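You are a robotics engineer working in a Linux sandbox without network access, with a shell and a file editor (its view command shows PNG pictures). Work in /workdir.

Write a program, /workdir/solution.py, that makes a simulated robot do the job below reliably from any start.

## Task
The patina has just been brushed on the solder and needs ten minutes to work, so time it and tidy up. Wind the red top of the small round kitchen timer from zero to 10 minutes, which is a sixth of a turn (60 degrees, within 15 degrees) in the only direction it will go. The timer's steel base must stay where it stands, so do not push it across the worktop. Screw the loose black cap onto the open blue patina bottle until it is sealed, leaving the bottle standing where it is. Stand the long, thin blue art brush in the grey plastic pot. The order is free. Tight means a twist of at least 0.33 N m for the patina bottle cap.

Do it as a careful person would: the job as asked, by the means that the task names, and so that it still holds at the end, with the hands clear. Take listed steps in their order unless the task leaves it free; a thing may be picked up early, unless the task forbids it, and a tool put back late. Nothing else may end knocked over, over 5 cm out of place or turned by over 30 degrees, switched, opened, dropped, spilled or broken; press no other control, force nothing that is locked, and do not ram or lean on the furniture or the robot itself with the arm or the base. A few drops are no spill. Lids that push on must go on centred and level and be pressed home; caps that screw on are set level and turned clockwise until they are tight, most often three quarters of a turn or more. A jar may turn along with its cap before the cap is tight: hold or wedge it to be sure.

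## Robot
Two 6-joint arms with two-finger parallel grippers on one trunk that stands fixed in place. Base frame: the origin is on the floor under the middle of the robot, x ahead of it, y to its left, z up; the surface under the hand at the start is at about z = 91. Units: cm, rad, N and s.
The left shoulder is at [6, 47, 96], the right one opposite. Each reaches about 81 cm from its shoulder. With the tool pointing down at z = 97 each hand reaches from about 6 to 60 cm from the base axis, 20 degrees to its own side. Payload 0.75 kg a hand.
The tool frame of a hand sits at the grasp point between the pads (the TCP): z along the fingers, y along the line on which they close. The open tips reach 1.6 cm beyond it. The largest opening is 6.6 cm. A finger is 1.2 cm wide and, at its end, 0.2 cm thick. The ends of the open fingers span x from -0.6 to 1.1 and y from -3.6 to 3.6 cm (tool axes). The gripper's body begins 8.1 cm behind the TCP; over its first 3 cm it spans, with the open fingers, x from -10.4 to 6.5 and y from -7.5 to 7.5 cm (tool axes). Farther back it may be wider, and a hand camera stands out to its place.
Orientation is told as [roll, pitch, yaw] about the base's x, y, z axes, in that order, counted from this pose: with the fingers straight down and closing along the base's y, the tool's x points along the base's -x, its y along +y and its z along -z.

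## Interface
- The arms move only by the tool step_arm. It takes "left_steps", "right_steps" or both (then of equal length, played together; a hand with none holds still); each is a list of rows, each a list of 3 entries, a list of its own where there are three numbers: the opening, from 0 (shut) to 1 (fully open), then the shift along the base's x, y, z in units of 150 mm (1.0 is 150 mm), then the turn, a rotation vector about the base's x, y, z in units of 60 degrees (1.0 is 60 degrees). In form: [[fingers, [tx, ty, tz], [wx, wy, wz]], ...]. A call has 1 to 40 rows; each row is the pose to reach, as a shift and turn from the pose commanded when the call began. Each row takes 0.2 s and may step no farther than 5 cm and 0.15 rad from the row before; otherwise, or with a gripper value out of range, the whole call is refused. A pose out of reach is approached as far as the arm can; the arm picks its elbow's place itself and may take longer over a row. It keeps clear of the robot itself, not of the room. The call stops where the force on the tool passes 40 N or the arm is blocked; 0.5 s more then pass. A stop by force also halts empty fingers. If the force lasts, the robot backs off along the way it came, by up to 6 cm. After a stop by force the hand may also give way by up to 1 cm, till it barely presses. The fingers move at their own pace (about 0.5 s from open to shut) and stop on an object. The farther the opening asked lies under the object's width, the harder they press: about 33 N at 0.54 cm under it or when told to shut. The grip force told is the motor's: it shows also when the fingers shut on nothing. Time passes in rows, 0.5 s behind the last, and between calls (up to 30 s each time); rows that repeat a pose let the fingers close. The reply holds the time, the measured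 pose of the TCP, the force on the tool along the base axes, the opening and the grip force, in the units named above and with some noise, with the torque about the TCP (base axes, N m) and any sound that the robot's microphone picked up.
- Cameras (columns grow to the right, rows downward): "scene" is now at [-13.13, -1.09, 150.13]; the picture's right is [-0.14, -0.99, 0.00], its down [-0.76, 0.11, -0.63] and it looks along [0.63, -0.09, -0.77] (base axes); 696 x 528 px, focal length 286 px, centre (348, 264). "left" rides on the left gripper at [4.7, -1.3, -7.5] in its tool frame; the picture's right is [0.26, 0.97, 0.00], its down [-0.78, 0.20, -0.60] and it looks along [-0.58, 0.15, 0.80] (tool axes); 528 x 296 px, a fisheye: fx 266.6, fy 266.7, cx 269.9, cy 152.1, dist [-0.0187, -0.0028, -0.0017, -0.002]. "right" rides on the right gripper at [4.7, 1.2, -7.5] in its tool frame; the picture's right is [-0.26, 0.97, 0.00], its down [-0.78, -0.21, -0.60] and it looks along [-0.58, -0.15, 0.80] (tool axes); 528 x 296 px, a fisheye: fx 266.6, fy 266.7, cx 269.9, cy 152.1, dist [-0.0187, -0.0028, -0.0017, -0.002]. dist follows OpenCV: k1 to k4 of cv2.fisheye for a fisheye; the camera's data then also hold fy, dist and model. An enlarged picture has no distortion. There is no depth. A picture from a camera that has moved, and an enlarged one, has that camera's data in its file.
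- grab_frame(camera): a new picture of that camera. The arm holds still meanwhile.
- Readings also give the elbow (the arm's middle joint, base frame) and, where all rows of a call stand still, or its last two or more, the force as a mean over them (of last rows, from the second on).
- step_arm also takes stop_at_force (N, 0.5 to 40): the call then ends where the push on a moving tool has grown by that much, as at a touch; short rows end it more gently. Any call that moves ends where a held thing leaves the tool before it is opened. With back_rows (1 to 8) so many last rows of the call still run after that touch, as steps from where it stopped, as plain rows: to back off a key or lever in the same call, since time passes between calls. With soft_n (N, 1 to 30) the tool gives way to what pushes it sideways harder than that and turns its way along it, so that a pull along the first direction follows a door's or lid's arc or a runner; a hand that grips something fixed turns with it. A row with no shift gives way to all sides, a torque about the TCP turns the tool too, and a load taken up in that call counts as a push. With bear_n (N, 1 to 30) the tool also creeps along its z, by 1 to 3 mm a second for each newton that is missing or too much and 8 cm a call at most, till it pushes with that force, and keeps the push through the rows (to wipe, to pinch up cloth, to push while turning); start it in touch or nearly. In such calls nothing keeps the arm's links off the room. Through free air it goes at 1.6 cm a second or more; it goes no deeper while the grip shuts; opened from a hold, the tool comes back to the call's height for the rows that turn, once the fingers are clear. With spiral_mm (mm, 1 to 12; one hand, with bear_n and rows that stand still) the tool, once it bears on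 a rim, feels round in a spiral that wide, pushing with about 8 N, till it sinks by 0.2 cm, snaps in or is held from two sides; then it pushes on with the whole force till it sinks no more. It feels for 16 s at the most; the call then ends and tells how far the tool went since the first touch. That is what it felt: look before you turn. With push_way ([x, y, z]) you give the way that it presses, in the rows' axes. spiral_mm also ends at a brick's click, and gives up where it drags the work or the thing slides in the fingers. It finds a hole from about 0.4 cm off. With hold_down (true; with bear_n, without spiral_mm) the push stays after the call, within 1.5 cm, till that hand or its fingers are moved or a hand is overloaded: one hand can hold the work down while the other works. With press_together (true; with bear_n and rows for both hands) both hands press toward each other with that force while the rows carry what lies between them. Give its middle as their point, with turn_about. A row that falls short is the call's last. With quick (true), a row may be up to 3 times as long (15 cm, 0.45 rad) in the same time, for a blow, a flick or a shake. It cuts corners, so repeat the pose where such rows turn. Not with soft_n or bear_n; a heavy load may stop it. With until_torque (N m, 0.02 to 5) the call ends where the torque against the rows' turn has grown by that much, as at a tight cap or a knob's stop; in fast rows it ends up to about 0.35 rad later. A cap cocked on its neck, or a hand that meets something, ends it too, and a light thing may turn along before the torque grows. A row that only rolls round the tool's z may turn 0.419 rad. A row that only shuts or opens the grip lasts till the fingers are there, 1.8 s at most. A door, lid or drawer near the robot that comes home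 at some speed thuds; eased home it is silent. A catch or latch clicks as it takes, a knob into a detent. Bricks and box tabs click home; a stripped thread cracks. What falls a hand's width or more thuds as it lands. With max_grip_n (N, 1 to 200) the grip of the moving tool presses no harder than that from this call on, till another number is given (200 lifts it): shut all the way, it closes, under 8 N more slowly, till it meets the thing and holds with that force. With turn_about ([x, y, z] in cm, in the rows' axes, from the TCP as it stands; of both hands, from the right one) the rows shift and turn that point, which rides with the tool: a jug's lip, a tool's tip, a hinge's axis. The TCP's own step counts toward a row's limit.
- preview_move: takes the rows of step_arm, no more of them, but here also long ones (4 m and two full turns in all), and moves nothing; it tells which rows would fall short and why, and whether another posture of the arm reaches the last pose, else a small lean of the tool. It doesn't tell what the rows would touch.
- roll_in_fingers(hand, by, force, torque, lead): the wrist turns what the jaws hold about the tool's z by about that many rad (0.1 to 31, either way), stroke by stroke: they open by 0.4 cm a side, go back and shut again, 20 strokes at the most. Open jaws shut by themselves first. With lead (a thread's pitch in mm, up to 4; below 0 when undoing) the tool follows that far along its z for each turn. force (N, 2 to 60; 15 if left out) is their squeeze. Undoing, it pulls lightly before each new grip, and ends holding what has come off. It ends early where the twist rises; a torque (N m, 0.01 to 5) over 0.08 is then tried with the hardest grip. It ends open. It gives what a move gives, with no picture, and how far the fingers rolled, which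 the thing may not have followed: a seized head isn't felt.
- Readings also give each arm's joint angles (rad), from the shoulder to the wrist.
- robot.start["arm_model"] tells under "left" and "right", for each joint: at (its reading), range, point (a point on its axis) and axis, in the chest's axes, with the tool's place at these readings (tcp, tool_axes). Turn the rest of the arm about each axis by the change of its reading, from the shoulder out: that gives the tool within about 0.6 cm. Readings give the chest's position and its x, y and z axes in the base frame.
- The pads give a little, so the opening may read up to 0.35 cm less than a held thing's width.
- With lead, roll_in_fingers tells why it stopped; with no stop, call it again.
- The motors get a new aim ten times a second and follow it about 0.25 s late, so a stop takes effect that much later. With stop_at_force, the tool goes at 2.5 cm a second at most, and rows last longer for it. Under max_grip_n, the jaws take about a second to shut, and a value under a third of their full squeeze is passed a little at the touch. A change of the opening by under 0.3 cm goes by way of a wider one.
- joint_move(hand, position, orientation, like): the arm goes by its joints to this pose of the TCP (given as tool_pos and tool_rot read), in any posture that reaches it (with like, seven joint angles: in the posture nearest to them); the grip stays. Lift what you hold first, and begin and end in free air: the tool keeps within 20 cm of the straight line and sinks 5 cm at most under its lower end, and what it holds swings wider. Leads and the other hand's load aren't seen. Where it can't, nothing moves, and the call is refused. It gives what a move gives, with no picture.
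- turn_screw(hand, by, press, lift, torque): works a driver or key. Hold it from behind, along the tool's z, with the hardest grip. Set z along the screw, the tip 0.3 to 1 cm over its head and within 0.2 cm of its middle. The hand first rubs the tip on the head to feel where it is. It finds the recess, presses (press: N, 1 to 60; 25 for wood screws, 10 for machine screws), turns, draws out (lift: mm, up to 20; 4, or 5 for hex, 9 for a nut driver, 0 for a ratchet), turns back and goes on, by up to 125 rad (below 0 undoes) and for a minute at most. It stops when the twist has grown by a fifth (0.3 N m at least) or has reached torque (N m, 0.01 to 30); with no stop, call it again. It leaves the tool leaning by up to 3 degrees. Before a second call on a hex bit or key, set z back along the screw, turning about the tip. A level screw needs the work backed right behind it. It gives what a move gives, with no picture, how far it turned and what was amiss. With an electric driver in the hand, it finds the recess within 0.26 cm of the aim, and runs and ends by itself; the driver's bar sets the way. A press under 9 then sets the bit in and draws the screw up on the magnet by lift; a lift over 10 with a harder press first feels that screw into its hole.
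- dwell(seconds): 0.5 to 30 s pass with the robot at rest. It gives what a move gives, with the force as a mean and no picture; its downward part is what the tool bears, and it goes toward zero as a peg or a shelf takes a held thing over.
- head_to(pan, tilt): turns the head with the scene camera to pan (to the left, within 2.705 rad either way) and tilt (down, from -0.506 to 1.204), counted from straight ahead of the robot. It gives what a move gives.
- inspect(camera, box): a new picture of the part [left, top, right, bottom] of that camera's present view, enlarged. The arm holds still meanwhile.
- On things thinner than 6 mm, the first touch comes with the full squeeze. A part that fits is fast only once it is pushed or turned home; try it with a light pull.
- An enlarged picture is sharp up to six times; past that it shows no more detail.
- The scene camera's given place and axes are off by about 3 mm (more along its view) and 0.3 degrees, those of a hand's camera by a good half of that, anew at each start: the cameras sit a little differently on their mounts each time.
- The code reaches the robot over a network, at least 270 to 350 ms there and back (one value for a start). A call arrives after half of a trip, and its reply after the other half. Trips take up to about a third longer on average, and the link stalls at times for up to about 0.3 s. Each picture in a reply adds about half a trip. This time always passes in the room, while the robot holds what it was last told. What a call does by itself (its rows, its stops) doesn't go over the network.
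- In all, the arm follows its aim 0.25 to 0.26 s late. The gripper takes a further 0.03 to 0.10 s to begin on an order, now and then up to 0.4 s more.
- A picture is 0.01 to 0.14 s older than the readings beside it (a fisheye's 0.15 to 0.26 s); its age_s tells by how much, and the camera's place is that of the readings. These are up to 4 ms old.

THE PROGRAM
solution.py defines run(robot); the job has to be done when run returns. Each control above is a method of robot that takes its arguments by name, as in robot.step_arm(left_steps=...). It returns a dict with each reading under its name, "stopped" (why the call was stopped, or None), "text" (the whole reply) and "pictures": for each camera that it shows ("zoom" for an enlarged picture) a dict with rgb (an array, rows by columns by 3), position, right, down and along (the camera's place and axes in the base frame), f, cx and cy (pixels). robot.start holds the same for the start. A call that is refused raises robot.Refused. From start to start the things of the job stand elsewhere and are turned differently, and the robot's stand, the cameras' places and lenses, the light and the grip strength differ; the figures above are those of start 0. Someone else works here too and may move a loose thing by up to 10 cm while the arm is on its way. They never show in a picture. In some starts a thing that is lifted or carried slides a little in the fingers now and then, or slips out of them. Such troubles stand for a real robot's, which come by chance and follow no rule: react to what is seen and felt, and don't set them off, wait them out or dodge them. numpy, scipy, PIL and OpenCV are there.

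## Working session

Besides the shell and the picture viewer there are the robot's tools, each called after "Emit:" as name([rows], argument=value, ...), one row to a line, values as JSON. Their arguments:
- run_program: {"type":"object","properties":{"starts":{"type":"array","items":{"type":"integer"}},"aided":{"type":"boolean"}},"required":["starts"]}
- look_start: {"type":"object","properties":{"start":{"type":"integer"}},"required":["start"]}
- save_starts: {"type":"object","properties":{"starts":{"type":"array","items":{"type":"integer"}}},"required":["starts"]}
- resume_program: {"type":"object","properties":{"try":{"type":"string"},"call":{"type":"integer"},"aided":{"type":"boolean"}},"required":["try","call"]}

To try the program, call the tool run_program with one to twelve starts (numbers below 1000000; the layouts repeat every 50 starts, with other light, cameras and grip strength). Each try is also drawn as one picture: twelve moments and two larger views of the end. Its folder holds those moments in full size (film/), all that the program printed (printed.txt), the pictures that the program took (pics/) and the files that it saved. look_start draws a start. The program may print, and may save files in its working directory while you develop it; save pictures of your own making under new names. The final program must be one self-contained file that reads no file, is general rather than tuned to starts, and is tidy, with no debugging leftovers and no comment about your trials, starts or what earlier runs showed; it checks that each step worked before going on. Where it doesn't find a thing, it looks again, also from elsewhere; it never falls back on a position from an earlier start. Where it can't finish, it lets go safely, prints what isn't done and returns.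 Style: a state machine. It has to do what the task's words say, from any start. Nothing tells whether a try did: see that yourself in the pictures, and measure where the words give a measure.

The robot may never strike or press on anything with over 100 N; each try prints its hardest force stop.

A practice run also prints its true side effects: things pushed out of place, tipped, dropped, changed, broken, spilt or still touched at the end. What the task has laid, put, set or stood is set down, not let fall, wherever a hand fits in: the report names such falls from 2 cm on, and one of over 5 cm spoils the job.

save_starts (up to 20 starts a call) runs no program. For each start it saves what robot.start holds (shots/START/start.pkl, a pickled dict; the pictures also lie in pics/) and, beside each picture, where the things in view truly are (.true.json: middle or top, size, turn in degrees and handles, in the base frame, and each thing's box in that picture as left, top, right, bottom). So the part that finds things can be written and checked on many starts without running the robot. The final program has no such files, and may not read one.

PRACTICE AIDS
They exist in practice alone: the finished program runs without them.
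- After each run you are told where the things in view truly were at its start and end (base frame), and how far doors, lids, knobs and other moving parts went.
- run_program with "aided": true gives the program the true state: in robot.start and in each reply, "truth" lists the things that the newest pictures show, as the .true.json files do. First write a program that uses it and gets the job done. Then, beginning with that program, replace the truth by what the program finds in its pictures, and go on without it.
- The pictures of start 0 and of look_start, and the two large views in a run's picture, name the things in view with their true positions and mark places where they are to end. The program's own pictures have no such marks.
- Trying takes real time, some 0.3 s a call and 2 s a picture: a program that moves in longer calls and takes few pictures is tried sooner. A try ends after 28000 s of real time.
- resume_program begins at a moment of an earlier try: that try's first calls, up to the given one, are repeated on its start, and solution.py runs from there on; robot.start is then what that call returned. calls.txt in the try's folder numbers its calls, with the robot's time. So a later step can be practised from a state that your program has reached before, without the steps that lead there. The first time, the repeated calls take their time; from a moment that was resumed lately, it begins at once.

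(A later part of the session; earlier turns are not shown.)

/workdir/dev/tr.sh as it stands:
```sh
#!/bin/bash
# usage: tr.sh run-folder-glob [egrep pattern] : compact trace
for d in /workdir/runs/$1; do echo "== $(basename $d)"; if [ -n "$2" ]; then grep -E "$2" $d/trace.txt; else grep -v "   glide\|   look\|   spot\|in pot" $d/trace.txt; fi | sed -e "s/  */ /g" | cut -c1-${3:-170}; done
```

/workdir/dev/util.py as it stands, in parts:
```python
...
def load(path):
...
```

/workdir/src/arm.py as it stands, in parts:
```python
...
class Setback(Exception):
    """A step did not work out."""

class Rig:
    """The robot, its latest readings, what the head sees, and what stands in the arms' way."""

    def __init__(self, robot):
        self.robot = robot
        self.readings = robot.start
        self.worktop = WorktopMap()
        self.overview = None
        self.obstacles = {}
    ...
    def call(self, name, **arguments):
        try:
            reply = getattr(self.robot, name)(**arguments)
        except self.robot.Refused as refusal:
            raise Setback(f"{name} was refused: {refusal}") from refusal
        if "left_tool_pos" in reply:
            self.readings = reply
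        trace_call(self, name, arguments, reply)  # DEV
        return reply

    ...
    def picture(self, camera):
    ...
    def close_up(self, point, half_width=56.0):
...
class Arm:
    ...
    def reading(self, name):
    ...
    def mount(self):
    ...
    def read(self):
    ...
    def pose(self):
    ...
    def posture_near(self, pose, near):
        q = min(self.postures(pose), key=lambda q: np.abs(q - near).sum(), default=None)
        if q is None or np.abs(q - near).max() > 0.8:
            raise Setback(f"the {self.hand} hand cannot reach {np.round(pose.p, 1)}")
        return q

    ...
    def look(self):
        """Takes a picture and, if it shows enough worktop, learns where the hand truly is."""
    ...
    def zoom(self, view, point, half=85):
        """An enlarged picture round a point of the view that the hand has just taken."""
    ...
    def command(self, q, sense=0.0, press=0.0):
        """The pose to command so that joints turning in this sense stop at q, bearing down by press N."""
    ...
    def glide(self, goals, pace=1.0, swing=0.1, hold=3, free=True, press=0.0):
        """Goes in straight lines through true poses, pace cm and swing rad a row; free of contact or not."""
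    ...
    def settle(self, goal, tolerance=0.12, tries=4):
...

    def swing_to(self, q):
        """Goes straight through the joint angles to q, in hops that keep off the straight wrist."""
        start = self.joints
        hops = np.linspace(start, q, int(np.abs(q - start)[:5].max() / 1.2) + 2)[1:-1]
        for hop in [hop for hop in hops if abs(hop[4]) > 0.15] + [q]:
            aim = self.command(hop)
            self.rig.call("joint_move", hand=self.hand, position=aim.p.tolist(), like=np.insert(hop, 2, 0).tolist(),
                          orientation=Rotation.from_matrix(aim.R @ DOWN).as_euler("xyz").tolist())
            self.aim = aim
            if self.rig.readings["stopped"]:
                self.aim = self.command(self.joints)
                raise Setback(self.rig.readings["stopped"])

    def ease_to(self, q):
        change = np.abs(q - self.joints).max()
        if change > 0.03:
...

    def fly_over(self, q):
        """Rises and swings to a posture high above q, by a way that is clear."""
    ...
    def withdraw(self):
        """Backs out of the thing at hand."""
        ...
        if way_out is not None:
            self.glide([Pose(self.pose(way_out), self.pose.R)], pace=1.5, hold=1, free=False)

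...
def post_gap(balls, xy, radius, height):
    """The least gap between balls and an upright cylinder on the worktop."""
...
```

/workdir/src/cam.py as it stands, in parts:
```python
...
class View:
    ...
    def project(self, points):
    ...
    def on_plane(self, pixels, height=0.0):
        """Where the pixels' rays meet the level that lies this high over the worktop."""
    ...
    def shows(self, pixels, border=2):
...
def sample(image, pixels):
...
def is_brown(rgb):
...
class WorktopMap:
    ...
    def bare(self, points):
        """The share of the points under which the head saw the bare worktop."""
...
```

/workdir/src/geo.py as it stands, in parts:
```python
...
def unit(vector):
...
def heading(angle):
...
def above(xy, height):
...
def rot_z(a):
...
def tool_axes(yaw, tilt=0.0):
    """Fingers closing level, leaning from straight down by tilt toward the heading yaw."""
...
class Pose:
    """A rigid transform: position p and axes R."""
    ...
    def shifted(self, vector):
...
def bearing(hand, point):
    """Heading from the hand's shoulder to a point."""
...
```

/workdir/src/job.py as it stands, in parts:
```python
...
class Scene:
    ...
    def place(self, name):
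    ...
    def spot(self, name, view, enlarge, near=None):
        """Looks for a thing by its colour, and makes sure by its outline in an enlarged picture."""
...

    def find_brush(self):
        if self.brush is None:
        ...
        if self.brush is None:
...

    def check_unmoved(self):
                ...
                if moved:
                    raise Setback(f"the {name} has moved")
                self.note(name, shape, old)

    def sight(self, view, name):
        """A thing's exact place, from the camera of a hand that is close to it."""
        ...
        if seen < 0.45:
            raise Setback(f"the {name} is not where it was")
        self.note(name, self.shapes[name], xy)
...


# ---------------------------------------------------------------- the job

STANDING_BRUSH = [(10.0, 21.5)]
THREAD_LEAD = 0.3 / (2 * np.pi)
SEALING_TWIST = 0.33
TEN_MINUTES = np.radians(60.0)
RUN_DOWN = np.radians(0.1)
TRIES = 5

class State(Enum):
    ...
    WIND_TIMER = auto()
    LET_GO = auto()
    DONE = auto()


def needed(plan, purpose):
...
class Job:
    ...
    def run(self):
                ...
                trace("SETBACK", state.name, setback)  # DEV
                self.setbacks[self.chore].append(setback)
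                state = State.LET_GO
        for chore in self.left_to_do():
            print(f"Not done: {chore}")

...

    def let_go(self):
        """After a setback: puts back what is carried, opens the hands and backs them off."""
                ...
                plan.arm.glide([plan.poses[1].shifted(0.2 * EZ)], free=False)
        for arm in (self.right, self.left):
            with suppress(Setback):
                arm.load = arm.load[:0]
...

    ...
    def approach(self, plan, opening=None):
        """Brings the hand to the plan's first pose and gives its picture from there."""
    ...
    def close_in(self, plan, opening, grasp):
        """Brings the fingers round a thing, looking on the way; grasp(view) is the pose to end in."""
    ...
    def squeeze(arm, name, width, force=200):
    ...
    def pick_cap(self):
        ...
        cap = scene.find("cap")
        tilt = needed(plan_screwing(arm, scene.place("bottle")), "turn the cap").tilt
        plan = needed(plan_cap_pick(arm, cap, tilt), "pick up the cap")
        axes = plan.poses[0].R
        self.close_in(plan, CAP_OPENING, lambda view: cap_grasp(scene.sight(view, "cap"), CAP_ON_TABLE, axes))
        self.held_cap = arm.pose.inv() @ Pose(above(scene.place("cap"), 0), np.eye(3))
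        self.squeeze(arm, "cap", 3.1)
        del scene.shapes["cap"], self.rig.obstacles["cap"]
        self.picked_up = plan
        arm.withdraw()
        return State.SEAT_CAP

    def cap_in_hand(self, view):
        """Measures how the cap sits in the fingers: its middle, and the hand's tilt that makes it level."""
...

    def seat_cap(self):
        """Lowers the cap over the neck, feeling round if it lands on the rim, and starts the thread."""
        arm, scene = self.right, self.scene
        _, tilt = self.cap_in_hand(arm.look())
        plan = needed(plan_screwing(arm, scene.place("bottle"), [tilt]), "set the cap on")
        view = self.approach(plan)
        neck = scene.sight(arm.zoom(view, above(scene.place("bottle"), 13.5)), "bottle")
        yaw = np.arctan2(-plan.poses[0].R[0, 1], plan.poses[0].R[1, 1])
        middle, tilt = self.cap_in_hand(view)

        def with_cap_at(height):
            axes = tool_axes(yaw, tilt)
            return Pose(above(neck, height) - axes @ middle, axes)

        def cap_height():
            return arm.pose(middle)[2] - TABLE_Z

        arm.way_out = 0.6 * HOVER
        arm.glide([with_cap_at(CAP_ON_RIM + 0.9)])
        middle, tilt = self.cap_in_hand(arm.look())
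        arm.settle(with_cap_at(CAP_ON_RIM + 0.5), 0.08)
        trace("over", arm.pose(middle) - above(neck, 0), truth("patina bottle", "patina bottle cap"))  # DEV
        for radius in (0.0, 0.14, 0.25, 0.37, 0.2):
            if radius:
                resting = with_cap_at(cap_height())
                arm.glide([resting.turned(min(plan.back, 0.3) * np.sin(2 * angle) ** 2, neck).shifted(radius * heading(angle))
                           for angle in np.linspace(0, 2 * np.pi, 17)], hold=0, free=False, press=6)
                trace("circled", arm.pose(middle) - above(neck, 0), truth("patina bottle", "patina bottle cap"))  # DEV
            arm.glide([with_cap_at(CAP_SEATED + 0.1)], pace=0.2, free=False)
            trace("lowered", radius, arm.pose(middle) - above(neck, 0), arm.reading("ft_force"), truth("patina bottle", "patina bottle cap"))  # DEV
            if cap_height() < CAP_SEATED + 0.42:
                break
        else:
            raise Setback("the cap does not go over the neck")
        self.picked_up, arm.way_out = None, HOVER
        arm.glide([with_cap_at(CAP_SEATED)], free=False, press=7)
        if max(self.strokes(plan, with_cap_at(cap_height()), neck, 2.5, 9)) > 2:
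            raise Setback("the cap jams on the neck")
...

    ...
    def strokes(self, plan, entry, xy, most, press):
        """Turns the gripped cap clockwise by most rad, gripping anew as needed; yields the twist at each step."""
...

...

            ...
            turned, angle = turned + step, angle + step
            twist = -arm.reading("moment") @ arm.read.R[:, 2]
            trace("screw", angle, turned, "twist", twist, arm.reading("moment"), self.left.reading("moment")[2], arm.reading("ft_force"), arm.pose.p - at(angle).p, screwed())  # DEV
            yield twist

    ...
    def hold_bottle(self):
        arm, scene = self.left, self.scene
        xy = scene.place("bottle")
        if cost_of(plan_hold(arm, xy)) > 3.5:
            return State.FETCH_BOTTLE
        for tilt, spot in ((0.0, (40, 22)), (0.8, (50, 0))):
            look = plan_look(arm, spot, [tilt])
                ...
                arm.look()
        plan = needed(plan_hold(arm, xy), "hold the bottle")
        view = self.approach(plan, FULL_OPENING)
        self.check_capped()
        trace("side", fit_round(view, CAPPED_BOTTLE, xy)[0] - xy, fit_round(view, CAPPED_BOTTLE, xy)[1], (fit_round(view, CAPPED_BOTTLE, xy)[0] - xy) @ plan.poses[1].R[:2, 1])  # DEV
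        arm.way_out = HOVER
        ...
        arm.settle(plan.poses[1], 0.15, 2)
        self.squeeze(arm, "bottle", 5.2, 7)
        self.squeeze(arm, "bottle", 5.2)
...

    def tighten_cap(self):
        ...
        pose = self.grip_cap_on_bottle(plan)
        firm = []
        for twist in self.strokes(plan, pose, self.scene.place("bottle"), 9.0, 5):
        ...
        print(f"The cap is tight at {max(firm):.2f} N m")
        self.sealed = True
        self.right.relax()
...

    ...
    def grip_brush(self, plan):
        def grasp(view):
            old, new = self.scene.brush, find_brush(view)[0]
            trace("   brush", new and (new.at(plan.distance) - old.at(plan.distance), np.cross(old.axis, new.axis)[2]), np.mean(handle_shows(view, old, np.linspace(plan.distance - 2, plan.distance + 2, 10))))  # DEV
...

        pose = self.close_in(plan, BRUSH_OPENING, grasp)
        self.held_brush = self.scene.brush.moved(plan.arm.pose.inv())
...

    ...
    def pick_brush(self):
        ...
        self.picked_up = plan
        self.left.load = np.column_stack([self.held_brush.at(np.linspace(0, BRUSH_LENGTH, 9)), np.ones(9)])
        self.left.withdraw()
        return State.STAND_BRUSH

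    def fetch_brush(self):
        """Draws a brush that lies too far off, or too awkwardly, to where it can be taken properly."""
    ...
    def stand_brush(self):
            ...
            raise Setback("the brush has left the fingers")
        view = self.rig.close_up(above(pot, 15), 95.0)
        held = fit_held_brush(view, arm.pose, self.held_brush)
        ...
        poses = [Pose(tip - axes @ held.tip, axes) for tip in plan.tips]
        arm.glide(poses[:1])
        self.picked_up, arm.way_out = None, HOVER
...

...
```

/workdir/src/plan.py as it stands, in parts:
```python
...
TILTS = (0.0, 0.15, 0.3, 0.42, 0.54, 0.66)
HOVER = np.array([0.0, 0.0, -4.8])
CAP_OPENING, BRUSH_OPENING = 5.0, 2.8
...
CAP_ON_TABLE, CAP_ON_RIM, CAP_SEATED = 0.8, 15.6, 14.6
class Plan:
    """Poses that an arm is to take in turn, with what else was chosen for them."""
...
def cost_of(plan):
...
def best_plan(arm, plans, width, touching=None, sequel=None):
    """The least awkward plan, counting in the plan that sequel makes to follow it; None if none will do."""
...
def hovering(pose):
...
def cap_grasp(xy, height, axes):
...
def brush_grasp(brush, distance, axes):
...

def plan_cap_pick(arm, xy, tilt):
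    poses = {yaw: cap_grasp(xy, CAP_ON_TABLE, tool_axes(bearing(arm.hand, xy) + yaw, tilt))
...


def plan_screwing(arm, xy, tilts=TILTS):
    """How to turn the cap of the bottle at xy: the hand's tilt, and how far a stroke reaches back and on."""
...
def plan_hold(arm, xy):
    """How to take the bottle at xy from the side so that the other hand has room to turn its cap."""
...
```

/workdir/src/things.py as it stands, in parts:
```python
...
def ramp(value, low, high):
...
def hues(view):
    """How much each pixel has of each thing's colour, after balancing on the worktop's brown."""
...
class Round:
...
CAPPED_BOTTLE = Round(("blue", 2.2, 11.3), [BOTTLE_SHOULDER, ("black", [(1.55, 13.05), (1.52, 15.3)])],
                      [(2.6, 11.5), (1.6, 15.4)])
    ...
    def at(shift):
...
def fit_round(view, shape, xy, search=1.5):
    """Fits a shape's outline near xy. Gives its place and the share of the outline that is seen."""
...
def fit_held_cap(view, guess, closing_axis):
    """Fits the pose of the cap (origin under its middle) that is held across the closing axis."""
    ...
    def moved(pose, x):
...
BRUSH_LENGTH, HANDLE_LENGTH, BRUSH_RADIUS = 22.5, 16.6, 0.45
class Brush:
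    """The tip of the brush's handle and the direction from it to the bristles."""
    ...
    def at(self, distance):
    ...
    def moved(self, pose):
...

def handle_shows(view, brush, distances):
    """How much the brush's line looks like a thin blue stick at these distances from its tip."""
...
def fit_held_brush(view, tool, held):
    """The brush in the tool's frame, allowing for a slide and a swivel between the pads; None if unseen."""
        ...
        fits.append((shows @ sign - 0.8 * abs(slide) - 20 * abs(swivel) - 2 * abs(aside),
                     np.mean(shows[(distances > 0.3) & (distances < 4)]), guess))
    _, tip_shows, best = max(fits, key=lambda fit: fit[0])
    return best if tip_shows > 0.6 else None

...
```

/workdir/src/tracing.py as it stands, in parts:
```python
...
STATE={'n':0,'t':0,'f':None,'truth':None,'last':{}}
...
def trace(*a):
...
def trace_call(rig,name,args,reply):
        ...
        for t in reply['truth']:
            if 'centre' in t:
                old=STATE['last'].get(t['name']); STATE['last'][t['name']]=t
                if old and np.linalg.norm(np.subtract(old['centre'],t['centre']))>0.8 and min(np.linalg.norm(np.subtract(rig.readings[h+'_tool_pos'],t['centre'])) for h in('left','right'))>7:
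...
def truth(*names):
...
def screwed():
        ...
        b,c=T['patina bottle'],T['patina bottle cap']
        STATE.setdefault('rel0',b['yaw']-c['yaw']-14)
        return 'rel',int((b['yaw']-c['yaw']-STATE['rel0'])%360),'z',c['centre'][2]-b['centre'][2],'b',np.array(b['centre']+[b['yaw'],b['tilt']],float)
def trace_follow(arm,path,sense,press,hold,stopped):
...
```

View /workdir/pics/m1.png

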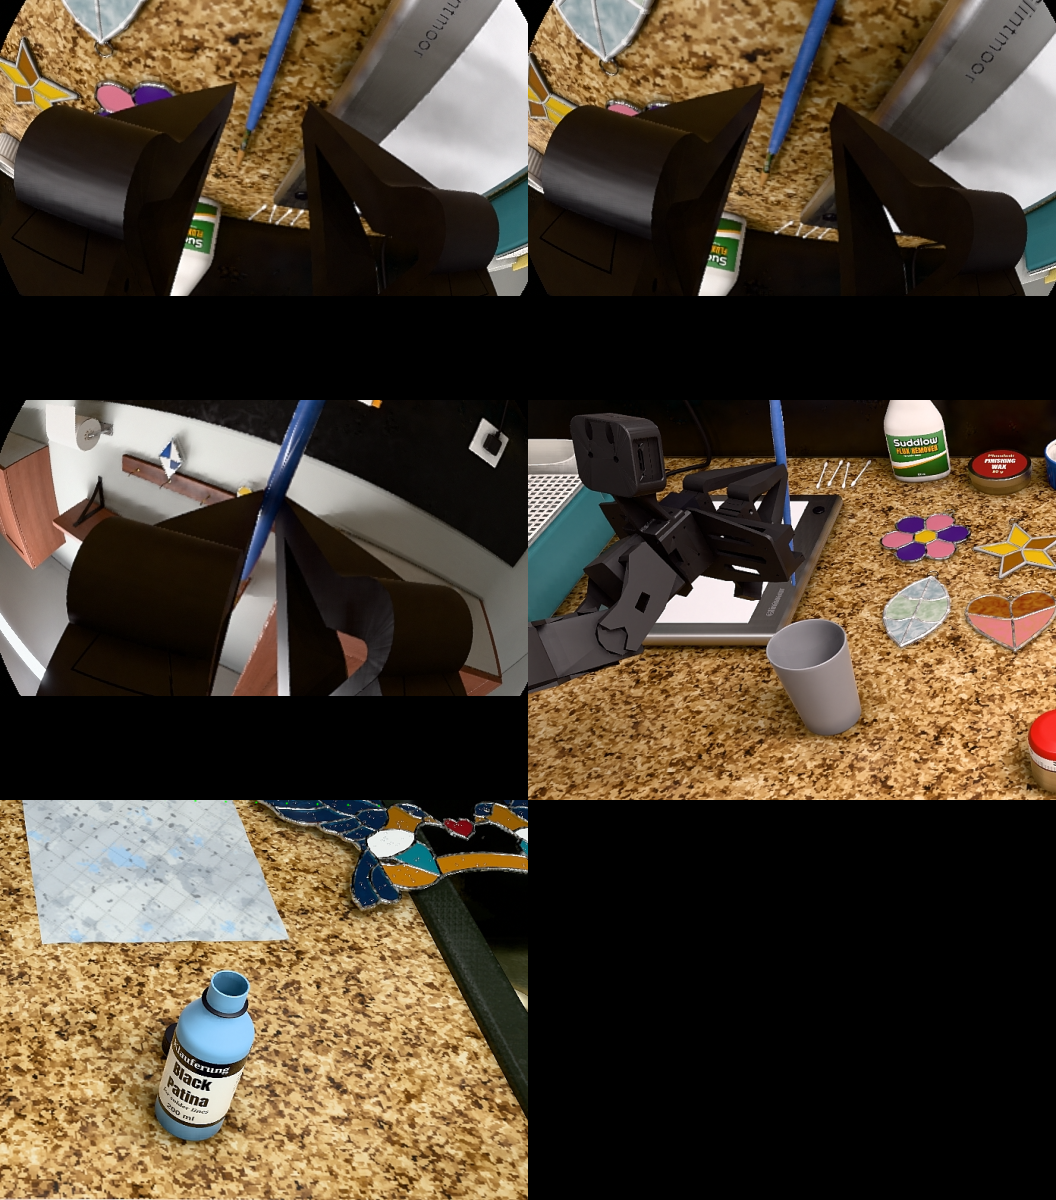

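```bash
cd /workdir && bash dev/tr.sh 020_start13 "screw|closed" | awk '$1>366 && $1<430' | cut -c1-150; python3 - <<'E'
import sys; sys.path.insert(0,'dev')
from util import *
for run,n in (('018_start1',10),('020_start5',10),('020_start13',10)):
  for p in sorted(glob.glob(f'runs/{run}/pics/*zoom.png'))[:5]:
    v=load(p); b,l=find_brush(v)
    if l>15:
        d=np.arange(-.5,17.6,1.); pts=b.at(d); side=unit(np.cross(b.axis,pts-v.pose.p)); o=np.linspace(-1.2,1.2,49)
        print(run,round(l,1),sample(hues(v)['blue'],v.project(pts[:,None]+o[None,:,None]*side[:,None])).sum(1)*.05)
E
```

```text
368 647 closed in [0.03 -0.01 -0.05]
370 650 screw 0.20 0.20 twist -0.00 [-0.02 0.12 0.06] 0.22 [-0.2 -0.4 1.8] [-0.09 -0.14 -0.14] (rel 143 z 7.10 b [48.5 -7.5 98.4 -115 0])
377 663 screw -0.45 0.45 twist 0.04 [-0.18 0.25 0.22] 0.05 [10.2 4.6 10.3] [-0.05 -0.03 0.09] (rel 157 z 7.10 b [48.6 -7.5 98.4 -115 0])
378 665 screw -0.20 0.70 twist 0.02 [-0.15 0.33 0.22] -0.05 [9.2 5.3 8.5] [-0.03 -0.06 0.06] (rel 171 z 7.10 b [48.5 -7.5 98.4 -115 0])
379 667 screw 0.05 0.95 twist 0.03 [0.08 0.02 0.09] 0.08 [1.5 0 2.4] [-0.03 -0.08 0.02] (rel 185 z 7.00 b [48.5 -7.5 98.4 -115 0])
380 668 screw 0.20 1.10 twist -0.03 [-0.23 0.41 0.08] 0.00 [4.2 2.7 5.6] [-0.03 -0.12 0.01] (rel 194 z 7.00 b [48.5 -7.5 98.4 -115 0])
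387 682 screw -0.45 1.35 twist -0.05 [-0.03 0.06 -0.02] 0.07 [7.1 4.1 5.2] [-0.01 -0.14 -0.29] (rel 208 z 7.00 b [48.5 -7.5 98.4 -115 1])
388 684 screw -0.20 1.60 twist -0.01 [-0.19 0.39 0.21] -0.13 [8 3.6 7.2] [0.06 -0.07 -0.33] (rel 222 z 7.00 b [48.6 -7.5 98.4 -115 1])
389 686 screw 0.05 1.85 twist 0.01 [-0.24 0.37 0.14] -0.02 [5.9 3.8 5.8] [0.03 -0.13 -0.37] (rel 237 z 7.00 b [48.6 -7.5 98.4 -115 0])
390 687 screw 0.20 2.00 twist 0.00 [-0.29 0.49 0.13] -0.07 [13.4 10.1 11.4] [0.02 -0.14 -0.39] (rel 245 z 7.00 b [48.6 -7.5 98.4 -115 0])
397 700 screw -0.45 2.25 twist 0.22 [-0.42 0.49 0.61] -0.32 [16.8 8.8 13.5] [-0.16 -0.09 -0.06] (rel 258 z 7.00 b [48.5 -7.6 98.4 -115 0])
398 702 screw -0.20 2.50 twist 0.43 [-0.2 0.48 0.84] -0.40 [8.4 3 7.5] [-0.15 -0.13 -0.08] (rel 268 z 7.00 b [48.5 -7.6 98.4 -115 0])
399 703 screw -0.13 2.57 twist 0.39 [-0.05 0.32 0.71] -0.41 [3 0.3 4.3] [-0.13 -0.12 -0.09] (rel 272 z 7.00 b [48.5 -7.6 98.4 -115 0])
400 705 screw -0.06 2.64 twist 0.25 [-0.45 0.29 0.35] -0.08 [13.8 11 11.7] [-0.22 -0.03 -0.1] (rel 272 z 7.00 b [48.4 -7.5 98.4 -119 0])
401 706 screw 0.01 2.71 twist 0.30 [0.13 -0.16 0.34] -0.31 [2.7 2.1 3.5] [-0.23 0.14 -0.11] (rel 272 z 6.90 b [48.3 -7.4 98.4 -122 0])
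402 708 screw 0.08 2.78 twist 0.26 [0.35 -0.24 0.35] -0.25 [-5.1 -1.8 1] [-0.42 0.14 -0.11] (rel 272 z 7.00 b [48.1 -7.3 98.4 -126 0])
403 710 screw 0.15 2.85 twist 0.29 [0.35 -0.28 0.38] 0.03 [-4 -3.1 0.5] [-0.46 0.26 -0.13] (rel 271 z 7.00 b [48.1 -7.2 98.4 -131 0])
404 711 screw 0.20 2.90 twist 0.55 [-0.11 0.18 0.76] -0.39 [5.5 6.3 6] [-0.47 0.32 -0.12] (rel 272 z 6.90 b [48 -7.1 98.4 -132 0])
409 720 screw -0.63 2.97 twist 0.56 [0.06 0.15 0.81] -0.47 [9.7 5.1 9.5] [-0.35 0.06 0] (rel 272 z 7.00 b [48.2 -7 98.4 -132 0])
410 721 screw -0.56 3.04 twist 0.51 [-0.39 0.44 0.96] -0.75 [14.1 6.1 13] [-0.31 0 -0] (rel 272 z 7.00 b [48.2 -7 98.4 -132 0])
411 722 screw -0.49 3.11 twist 0.47 [-0.24 0.37 0.85] -0.57 [15.4 6.9 12.7] [-0.33 -0.06 0.02] (rel 272 z 7.00 b [48.2 -7 98.4 -132 0])
412 724 screw -0.42 3.18 twist 0.32 [0.02 0.27 0.6] -0.64 [-2.4 -4.5 2.2] [-0.34 -0.13 -0.01] (rel 272 z 7.00 b [48.3 -6.9 98.4 -132 1])
413 725 screw -0.35 3.25 twist 0.49 [-0.3 0.41 0.87] -0.63 [13.3 7.5 12.2] [-0.33 -0.17 -0.01] (rel 272 z 7.00 b [48.3 -6.9 98.4 -132 1])
414 727 screw -0.28 3.32 twist 0.26 [-0.22 0.26 0.47] -0.43 [5.7 -0.2 6.3] [-0.34 -0.14 0] (rel 272 z 7.00 b [48.4 -6.8 98.4 -133 1])
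415 728 screw -0.21 3.39 twist 0.39 [0.09 0.06 0.56] -0.51 [0.2 -0.8 4.6] [-0.4 -0.02 -0.03] (rel 272 z 7.00 b [48.3 -6.7 98.4 -136 1])
416 730 screw -0.14 3.46 twist 0.12 [-0.02 0.24 0.32] -0.47 [5.4 2.9 8.7] [-0.39 0.1 -0.01] (rel 271 z 6.90 b [48.4 -6.6 98.5 -137 2])
417 732 screw 0.11 3.71 twist -0.02 [0 0.16 0.08] -0.25 [-1.7 -1 4.5] [-0.53 0.1 -0.02] (rel 272 z 6.90 b [48.7 -6.4 98.5 -136 2])
418 733 screw 0.20 3.80 twist -0.01 [0.1 0.18 0.15] -0.33 [-2.4 -2.2 3.6] [-0.58 0.16 -0.02] (rel 272 z 6.90 b [48.7 -6.3 98.5 -136 2])
425 746 screw -0.45 4.05 twist 0.07 [-0.26 0.53 0.47] -0.33 [7 2.3 11.1] [-0.24 -0.22 0.58] (rel 271 z 6.90 b [48.2 -6.7 98.5 -137 2])
018_start1 15.7 [ 0.00  0.13  0.28  0.33  0.41  0.48  0.50  0.54  0.56  0.62  0.62  0.71  0.71  0.77  0.78  0.77  0.67  0.00  0.00]
018_start1 15.7 [ 0.00  0.16  0.29  0.35  0.39  0.48  0.50  0.54  0.55  0.63  0.62  0.72  0.73  0.75  0.79  0.78  0.67  0.00  0.00]
020_start5 17.5 [ 0.03  0.26  0.34  0.40  0.46  0.51  0.56  0.57  0.58  0.66  0.69  0.72  0.76  0.78  0.81  0.77  0.67  0.62  0.00]
020_start5 17.4 [ 0.02  0.28  0.35  0.42  0.45  0.51  0.57  0.57  0.63  0.65  0.67  0.71  0.75  0.75  0.82  0.77  0.67  0.62  0.00]
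020_start13 17.2 [ 0.00  0.28  0.34  0.40  0.46  0.52  0.55  0.60  0.62  0.68  0.69  0.72  0.77  0.76  0.80  0.77  0.70  0.59  0.00]
```

```bash
cd /workdir && python3 - <<'E'
s=open('src/things.py').read()
a=s.index('def find_brush('); b=s.index('def handle_shows')
s=s[:a]+'''def handle_width(distance):
    return np.interp(distance, [0, 4, 13.5, HANDLE_LENGTH], [0.25, 0.48, 0.8, 0.6], left=0, right=0)


def match_handle(view, line):
    """The brush whose tapering handle best explains the blue along a line, and how many cm of it show."""
    distances, across = np.arange(-20, 20, 0.2), np.linspace(-1.0, 1.0, 41)
    points = line.at(distances)[:, None]
    pixels = view.project(points + across[:, None] * unit(np.cross(line.axis, points - view.pose.p)))
    blue = sample(hues(view)["blue"], pixels)
    hidden = np.maximum(blue, is_brown(sample(view.rgb, pixels)))[:, 14:27].mean(axis=1) < 0.25
    in_sight = view.shows(pixels).all(axis=1) & ~hidden
    ways = np.array(list(product(np.arange(-17, 17, 0.1), (1, -1))))
    from_tip = (distances - ways[:, :1]) * ways[:, 1:]
    errors = np.minimum(np.abs(0.05 * blue.sum(axis=1) - handle_width(from_tip)), 0.5) * in_sight
    best = np.argmin(errors.sum(axis=1))
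    shown = np.sum(in_sight & (handle_width(from_tip[best]) > 0))
    misfit = errors[best, np.abs(from_tip[best] - HANDLE_LENGTH / 2) < 11].sum() / max(shown, 1)
    match_handle.info = misfit  # DEV
    start, sense = ways[best]
    return Brush(line.at(start), sense * line.axis), 0.2 * shown * ramp(misfit, 0.25, 0.12)


def find_brush(view):
    """The brush lying on the worktop, or None, and how many cm of its handle show."""
    _, labels, stats, _ = cv2.connectedComponentsWithStats((hues(view)["blue"] > 0.5).astype(np.uint8))
    found = [(None, 5.5)]
    for label in np.flatnonzero(stats[1:, cv2.CC_STAT_AREA] > 60) + 1:
        points = view.on_plane(np.argwhere(labels == label)[:, ::-1], BRUSH_RADIUS)[:, :2]
        dx, dy, x, y = cv2.fitLine(points.astype(np.float32), cv2.DIST_HUBER, 0.6, 0.01, 0.001).ravel()
        if np.ptp(points @ (dx, dy)) > 4.0:
            found.append(match_handle(view, Brush(above((x, y), BRUSH_RADIUS), (dx, dy, 0))))
    return max(found, key=lambda match: match[1])


'''+s[b:]
s=s.replace('''                     np.mean(shows[(distances > 0.3) & (distances < 4)]), guess))
    _, tip_shows, best = max(fits, key=lambda fit: fit[0])
    return best if tip_shows > 0.6 else None''','''                     np.mean(shows[sign > 0]), guess))
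    _, shown, best = max(fits, key=lambda fit: fit[0])
    return best if shown > 0.35 else None''')
s=s.replace('\n\n\n\nBRUSH_LENGTH','\n\n\nBRUSH_LENGTH')
open('src/things.py','w').write(s)

s=open('src/arm.py').read()
s=s.replace('''class Rig:''','''class OutOfReach(Setback):
    """A move was not made."""


class Moved(Setback):
    """A thing is no longer where it was seen."""


class Rig:''')
s=s.replace('raise Setback(f"{name} was refused','raise OutOfReach(f"{name} was refused').replace('raise Setback(f"the {self.hand} hand cannot reach','raise OutOfReach(f"the {self.hand} hand cannot reach')
a=s.index('    def swing_to('); b=s.index('    def ease_to')
s=s[:a]+'''    def hop_to(self, q):
        aim = self.command(q)
        stopped = self.rig.call("joint_move", hand=self.hand, position=aim.p.tolist(), like=np.insert(q, 2, 0).tolist(),
                                orientation=Rotation.from_matrix(aim.R @ DOWN).as_euler("xyz").tolist())["stopped"]
        self.aim = self.command(self.joints) if stopped else aim
        if stopped:
            raise Setback(stopped)

    def swing_to(self, q, longest=1.2):
        """Goes straight through the joint angles to q, in hops that keep off the straight wrist."""
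        hops = np.linspace(self.joints, q, int(np.abs(q - self.joints)[:5].max() / longest) + 2)[1:-1]
        try:
            for hop in [hop for hop in hops if abs(hop[4]) > 0.15] + [q]:
                self.hop_to(hop)
        except OutOfReach:
            trace("hop refused", longest, self.joints, hop)  # DEV
            if longest < 0.2:
                raise
            self.swing_to(q, longest / 2)

'''+s[b:]
s=s.replace('''            self.glide([Pose(self.pose(way_out), self.pose.R)], pace=1.5, hold=1, free=False)''','''            for share in (1.0, 0.7, 0.4):
                with suppress(OutOfReach):
                    self.glide([Pose(self.pose(share * way_out), self.pose.R)], pace=1.5, hold=1, free=False)
                    break''')
open('src/arm.py','w').write(s)

s=open('src/plan.py').read()
a=s.index('def plan_cap_pick'); b=s.index('def plan_screwing')
s=s[:a]+'''def plan_cap_pick(arm, xy, bottle):
    """How to pick up the cap at a tilt that also serves to screw it onto the bottle."""
    plans = []
    for tilt in (*TILTS, 0.8):
        screwing = cost_of(plan_screwing(arm, bottle, [tilt]))
        for yaw in np.linspace(-2.8, 2.8, 29):
            pose = cap_grasp(xy, CAP_ON_TABLE, tool_axes(bearing(arm.hand, xy) + yaw, tilt))
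            plans.append(Plan(screwing + 0.2 * abs(yaw), [hovering(pose), pose]))
    return best_plan(arm, plans, CAP_OPENING, "cap")


'''+s[b:]
open('src/plan.py','w').write(s)

s=open('src/job.py').read()
s=s.replace('raise Setback(f"the {name} has moved")','raise Moved(f"the {name} has moved")').replace('raise Setback(f"the {name} is not where it was")','raise Moved(f"the {name} is not where it was")')
s=s.replace('''        tilt = needed(plan_screwing(arm, scene.place("bottle")), "turn the cap").tilt
        plan = needed(plan_cap_pick(arm, cap, tilt), "pick up the cap")
''','''        plan = needed(plan_cap_pick(arm, cap, scene.place("bottle")), "pick up the cap")
''')
s=s.replace('''        self.held_cap = arm.pose.inv() @ Pose(above(scene.place("cap"), 0), np.eye(3))
        self.squeeze(arm, "cap", 3.1)
''','''        self.held_cap = HeldCap(arm, scene.place("cap"))
        self.squeeze(arm, "cap", 3.1)
        self.held_cap.measure(arm.look(), CAP_ON_TABLE)
''')
a=s.index('    def cap_in_hand'); b=s.index('        if max(self.strokes(')
s=s[:a]+'''    def seat_cap(self):
        """Lowers the cap over the neck, lifting it and aiming anew while it lands on the rim, and starts the thread."""
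        arm, scene, cap = self.right, self.scene, self.held_cap
        cap.measure(arm.look())
        plan = needed(plan_screwing(arm, scene.place("bottle"), [cap.tilt]), "set the cap on")
        yaw = np.arctan2(-plan.poses[0].R[0, 1], plan.poses[0].R[1, 1])

        def take_aim(view, resting_at=None):
            cap.measure(view, resting_at)
            return scene.sight(arm.zoom(view, above(scene.place("bottle"), 13.5)), "bottle")

        neck = take_aim(self.approach(plan))
        arm.way_out = 0.6 * HOVER
        arm.glide([cap.carried_to(neck, CAP_ON_RIM + 1.2, yaw)])
        neck = take_aim(arm.look())
        for attempt, (ahead, aside) in enumerate(SEATING_OFFSETS):
            xy = neck + (rot_z(yaw) @ (ahead, aside, 0))[:2]
            arm.settle(cap.carried_to(xy, CAP_ON_RIM + 0.5, yaw), 0.08)
            trace("over", arm.pose(cap.middle) - above(neck, 0), screwed())  # DEV
            arm.glide([cap.carried_to(xy, CAP_SEATED + 0.1, yaw)], pace=0.2, free=False)
            view = arm.look()
            cap.measure(view)
            trace("lowered", attempt, arm.pose(cap.middle) - above(neck, 0), arm.reading("ft_force"), screwed())  # DEV
            if cap.height < CAP_SEATED + 0.45:
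                break
            neck = take_aim(view, CAP_ON_RIM)
            arm.glide([arm.pose.shifted(0.7 * EZ)], pace=0.3, hold=1, free=False)
        else:
            raise Setback("the cap does not go over the neck")
        self.picked_up, arm.way_out = None, HOVER
        arm.glide([cap.carried_to(xy, CAP_SEATED, yaw)], free=False, press=7)
'''+s[b:]
s=s.replace("self.strokes(plan, with_cap_at(cap_height()), neck, 2.5, 9)","self.strokes(plan, cap.carried_to(xy, cap.height, yaw), xy, 2.5, 9)")
s=s.replace('''# ---------------------------------------------------------------- the job
''','''class HeldCap:
    """How the cap sits in the fingers, in the tool's frame, as the hand's camera measures it."""

    def __init__(self, arm, xy):
        self.arm = arm
        self.fit = arm.pose.inv() @ Pose(above(xy, 0), np.eye(3))
        self.depth_scale = 1.0

    @property
    def middle(self):
        camera = self.arm.mount.p
        return camera + self.depth_scale * (self.fit(CAP_ON_TABLE * EZ) - camera)

    @property
    def height(self):
        return self.arm.pose(self.middle)[2] - TABLE_Z

    @property
    def tilt(self):
        """The hand's tilt at which the cap is level."""
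        return np.arctan2(-self.fit.R[0, 2], -self.fit.R[2, 2])

    def carried_to(self, xy, height, yaw):
        axes = tool_axes(yaw, self.tilt)
        return Pose(above(xy, height) - axes @ self.middle, axes)

    def measure(self, view, resting_at=None):
        """Fits the cap anew. Its size tells its distance only roughly; a known height tells it exactly."""
        arm = self.arm
        tool = view.pose @ arm.mount.inv()
        zoom = arm.zoom(view, tool(self.middle), 100)
        zoom.pose = tool.inv() @ zoom.pose
        fit, seen = fit_held_cap(zoom, self.fit, EY)
        if seen < 0.55 or arm.width < 2.6:
            raise Setback("the cap is not properly in the fingers")
        self.fit = fit if fit.gap(self.fit)[1] > 0.08 else Pose(fit(EZ) - self.fit.R[:, 2], self.fit.R)
        if resting_at is not None:
            eye = view.pose.p[2]
            self.depth_scale = (eye - TABLE_Z - resting_at) / (eye - tool(self.fit(CAP_ON_TABLE * EZ))[2])
        trace("held", self.middle, self.depth_scale, np.degrees(self.tilt), seen, arm.width)  # DEV


# ---------------------------------------------------------------- the job
''')
s=s.replace('''SEALING_TWIST = 0.33
''','''SEALING_TWIST = 0.33
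SEATING_OFFSETS = [(0, 0), (0, 0), (0, 0), (-0.13, 0), (0.13, 0), (0, 0.12), (0, -0.12), (-0.26, 0), (0.26, 0)]
CALIBRATION_LOOKS = [(0.0, (40, 22)), (0.8, (50, 0))]
''')
s=s.replace('''            twist = -arm.reading("moment") @ arm.read.R[:, 2]
''','''            moment, fingers = arm.reading("moment"), arm.read.R[:, 2]
            twist = (moment[2] + moment @ fingers / fingers[2]) / 2
''').replace('''"twist", twist, arm.reading("moment"), self.left.reading("moment")[2], arm.reading("ft_force"), arm''','''"twist", twist, moment[2], arm''')
a=s.index("        firm = []"); b=s.index("        self.sealed = True")
s=s[:a]+'''        twists = np.zeros(0)
        for twist in self.strokes(plan, pose, self.scene.place("bottle"), 9.0, 5):
            twists = np.append(twists, twist)
            if np.sum(twists > 1.5 * SEALING_TWIST) >= 2 or np.sum(twists > 1.25 * SEALING_TWIST) >= 5:
                break
        else:
            raise Setback("the cap turns without getting tight")
        print(f"The cap is tight at {twists.max():.2f} N m")
'''+s[b:]
s=s.replace("for tilt, spot in ((0.0, (40, 22)), (0.8, (50, 0))):","for tilt, spot in CALIBRATION_LOOKS:")
a=s.index('        trace("side"'); b=s.index('        self.squeeze(arm, "bottle", 5.2, 7)')
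s=s[:a]+'''        xy, across = scene.place("bottle"), plan.poses[1].R[:2, 1]
        from_hand, seen = fit_round(view, CAPPED_BOTTLE, xy, 0.8)
        trace("side", (from_hand - xy) @ across, seen)  # DEV
        if seen > 0.25:
            xy = xy + (from_hand - xy) @ across * across
        poses = [pose.shifted(above(xy, 0) - above(planned_for, 0)) for pose in plan.poses]
        arm.way_out = HOVER
        arm.glide(poses)
        arm.settle(poses[1], 0.15, 2)
'''+s[b:]
s=s.replace('''        xy = scene.place("bottle")
        if cost_of(plan_hold(arm, xy)) > 3.5:''','''        planned_for = scene.place("bottle")
        if cost_of(plan_hold(arm, planned_for)) > 3.5:''').replace('needed(plan_hold(arm, xy), "hold the bottle")','needed(plan_hold(arm, planned_for), "hold the bottle")')
a=s.index("            old, new = self.scene.brush"); b=s.index("        pose = self.close_in(plan, BRUSH_OPENING")
s=s[:a]+'''            old, (new, shown) = self.scene.brush, find_brush(view)
            trace("   brush", new and (new.at(plan.distance) - old.at(plan.distance), np.cross(old.axis, new.axis)[2]), shown)  # DEV
            if new is None or max(np.linalg.norm(new.at(end) - old.at(end)) for end in (0, HANDLE_LENGTH)) > 2.0:
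                raise Moved("the brush is not where it was")
            self.scene.brush = new
            return brush_grasp(new, plan.distance, plan.poses[0].R)

'''+s[b:]
a=s.index('        view = self.rig.close_up(above(pot, 15), 95.0)'); b=s.index("        arm.glide(poses[:1])")
s=s[:a]+'''        held = fit_held_brush(self.rig.close_up(arm.pose(self.held_brush.at(9.0)), 95.0), arm.pose, self.held_brush)
        trace("held brush", self.held_brush.tip, held and held.tip, truth("patina brush"))  # DEV
        held, axes = held or self.held_brush, plan.poses[0].R
        shift = above(self.scene.sight(self.rig.close_up(above(pot, 6)), "pot"), 0) - above(pot, 0)
        poses = [Pose(tip + shift - axes @ held.tip, axes) for tip in plan.tips]
'''+s[b:]
s=s.replace('''                self.setbacks[self.chore].append(setback)
                state = State.LET_GO
''','''                self.setbacks[self.chore].append(setback)
                state = State.LOOK_AGAIN if self.picked_up and isinstance(setback, Moved) else State.LET_GO
''').replace("    LET_GO = auto()","    LOOK_AGAIN = auto()\n    LET_GO = auto()")
a=s.index('    def let_go(self):'); b=s.index("        for arm in (self.right, self.left):\n            with suppress")
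s=s[:a]+'''    def look_again(self):
        """Still carrying the cap or the brush, draws back and finds where the bottle or the pot now stands."""
        plan, scene = self.picked_up, self.scene
        name, onward = ("bottle", State.SEAT_CAP) if self.chore == "cap" else ("pot", State.STAND_BRUSH)
        plan.arm.withdraw()
        plan.arm.fly_over(plan.path[0])
        found = scene.spot(name, self.rig.picture("scene"), self.rig.close_up, scene.place(name))
        return onward if found and len(self.setbacks[self.chore]) < TRIES else State.LET_GO

    def put_back(self, pick):
        """Lowers what is carried onto the free bit of worktop that is nearest to where it came from."""
        arm, plans = pick.arm, []
        for distance, angle in product((0, 3, 6, 10), np.arange(8) * np.pi / 4):
            poses = [pose.shifted(distance * heading(angle) + 0.1 * EZ) for pose in pick.poses]
            load = np.column_stack([poses[1](arm.load[:, :3]), arm.load[:, 3]])
            if all(post_gap(load, xy, *bulk[0]) > -0.5 for xy, bulk in self.rig.obstacles.values()):
                plans.append(Plan(distance * (2 - self.rig.worktop.bare(load)), poses))
        plan = needed(best_plan(arm, plans, arm.width + 2.0), "put it back")
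        arm.withdraw()
        arm.fly_over(plan.path[0])
        arm.ease_to(plan.path[0])
        arm.look()
        arm.way_out = HOVER
        arm.glide(plan.poses, free=False)

    def let_go(self):
        """After a setback: puts back what is carried, opens the hands and backs them off."""
        pick, self.picked_up = self.picked_up, None
        if pick and pick.arm.width > 0.35:
            with suppress(Setback):
                self.put_back(pick)
'''+s[b:]
s=s.replace('''        self.picked_up = plan
        arm.withdraw()
        return State.SEAT_CAP''','''        self.picked_up, arm.load = plan, np.array([[*self.held_cap.middle, 1.8]])
        arm.withdraw()
        return State.SEAT_CAP''').replace('''        self.picked_up, arm.way_out = None, HOVER
        arm.glide([cap.carried''','''        self.picked_up, arm.load, arm.way_out = None, arm.load[:0], HOVER
        arm.glide([cap.carried''')
open('src/job.py','w').write(s)
s=open('src/tracing.py').read()
s=s.replace("            if 'centre' in t:\n","            if 'centre' in t and t['name']!='cotton bud':\n").replace(">7:",">9:")
s=s.replace("STATE.setdefault('rel0',b['yaw']-c['yaw']-14)","d=np.subtract(c['centre'],b['centre'])\n        if d[2]>8 or 'rel0' not in STATE: STATE['rel0']=b['yaw']-c['yaw']").replace("'z',c['centre'][2]-b['centre'][2],'b'","d+(0,0,7.4),'b'")
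open('src/tracing.py','w').write(s)
E
python3 dev/build.py dev; cat > dev/t_brush.py <<'E'
from util import *
import re
for run in sys.argv[1:]:
  for d in sorted(glob.glob('/workdir/runs/'+run)):
    out=[]
    for p in sorted(glob.glob(d+'/pics/*zoom.png'))[:5]:
        v=load(p); b,l=find_brush(v)
        if b: match_handle(v,b.moved(Pose(8*b.axis,np.eye(3)))); out.append('%s %s %.0f l=%.1f mis %.2f'%(os.path.basename(p)[:3],b.at(11.25)[:2],np.degrees(np.arctan2(b.axis[1],b.axis[0])),l,match_handle.info))
    print(os.path.basename(d),*out,sep=' | ')
E
python3 dev/t_brush.py '018*' '020*'
```

```text
1769 lines
018_start1 | 009 [ 54.92  40.12] 177 l=15.8 mis 0.03 | 012 [ 54.93  40.11] 177 l=16.2 mis 0.04
020_start0 | 009 [ 68.74  33.08] -1 l=10.0 mis 0.02 | 012 [ 68.83  33.09] -1 l=14.6 mis 0.02
020_start13 | 008 [ 62.33  38.17] -1 l=16.6 mis 0.03 | 011 [ 62.07  38.18] -1 l=16.6 mis 0.04
020_start5 | 009 [ 63.12  39.10] -1 l=16.6 mis 0.03 | 012 [ 63.10  39.10] -1 l=16.6 mis 0.03
020_start7 | 008 [ 63.11  43.46] -1 l=16.6 mis 0.03 | 011 [ 62.90  43.46] -1 l=16.6 mis 0.03
```

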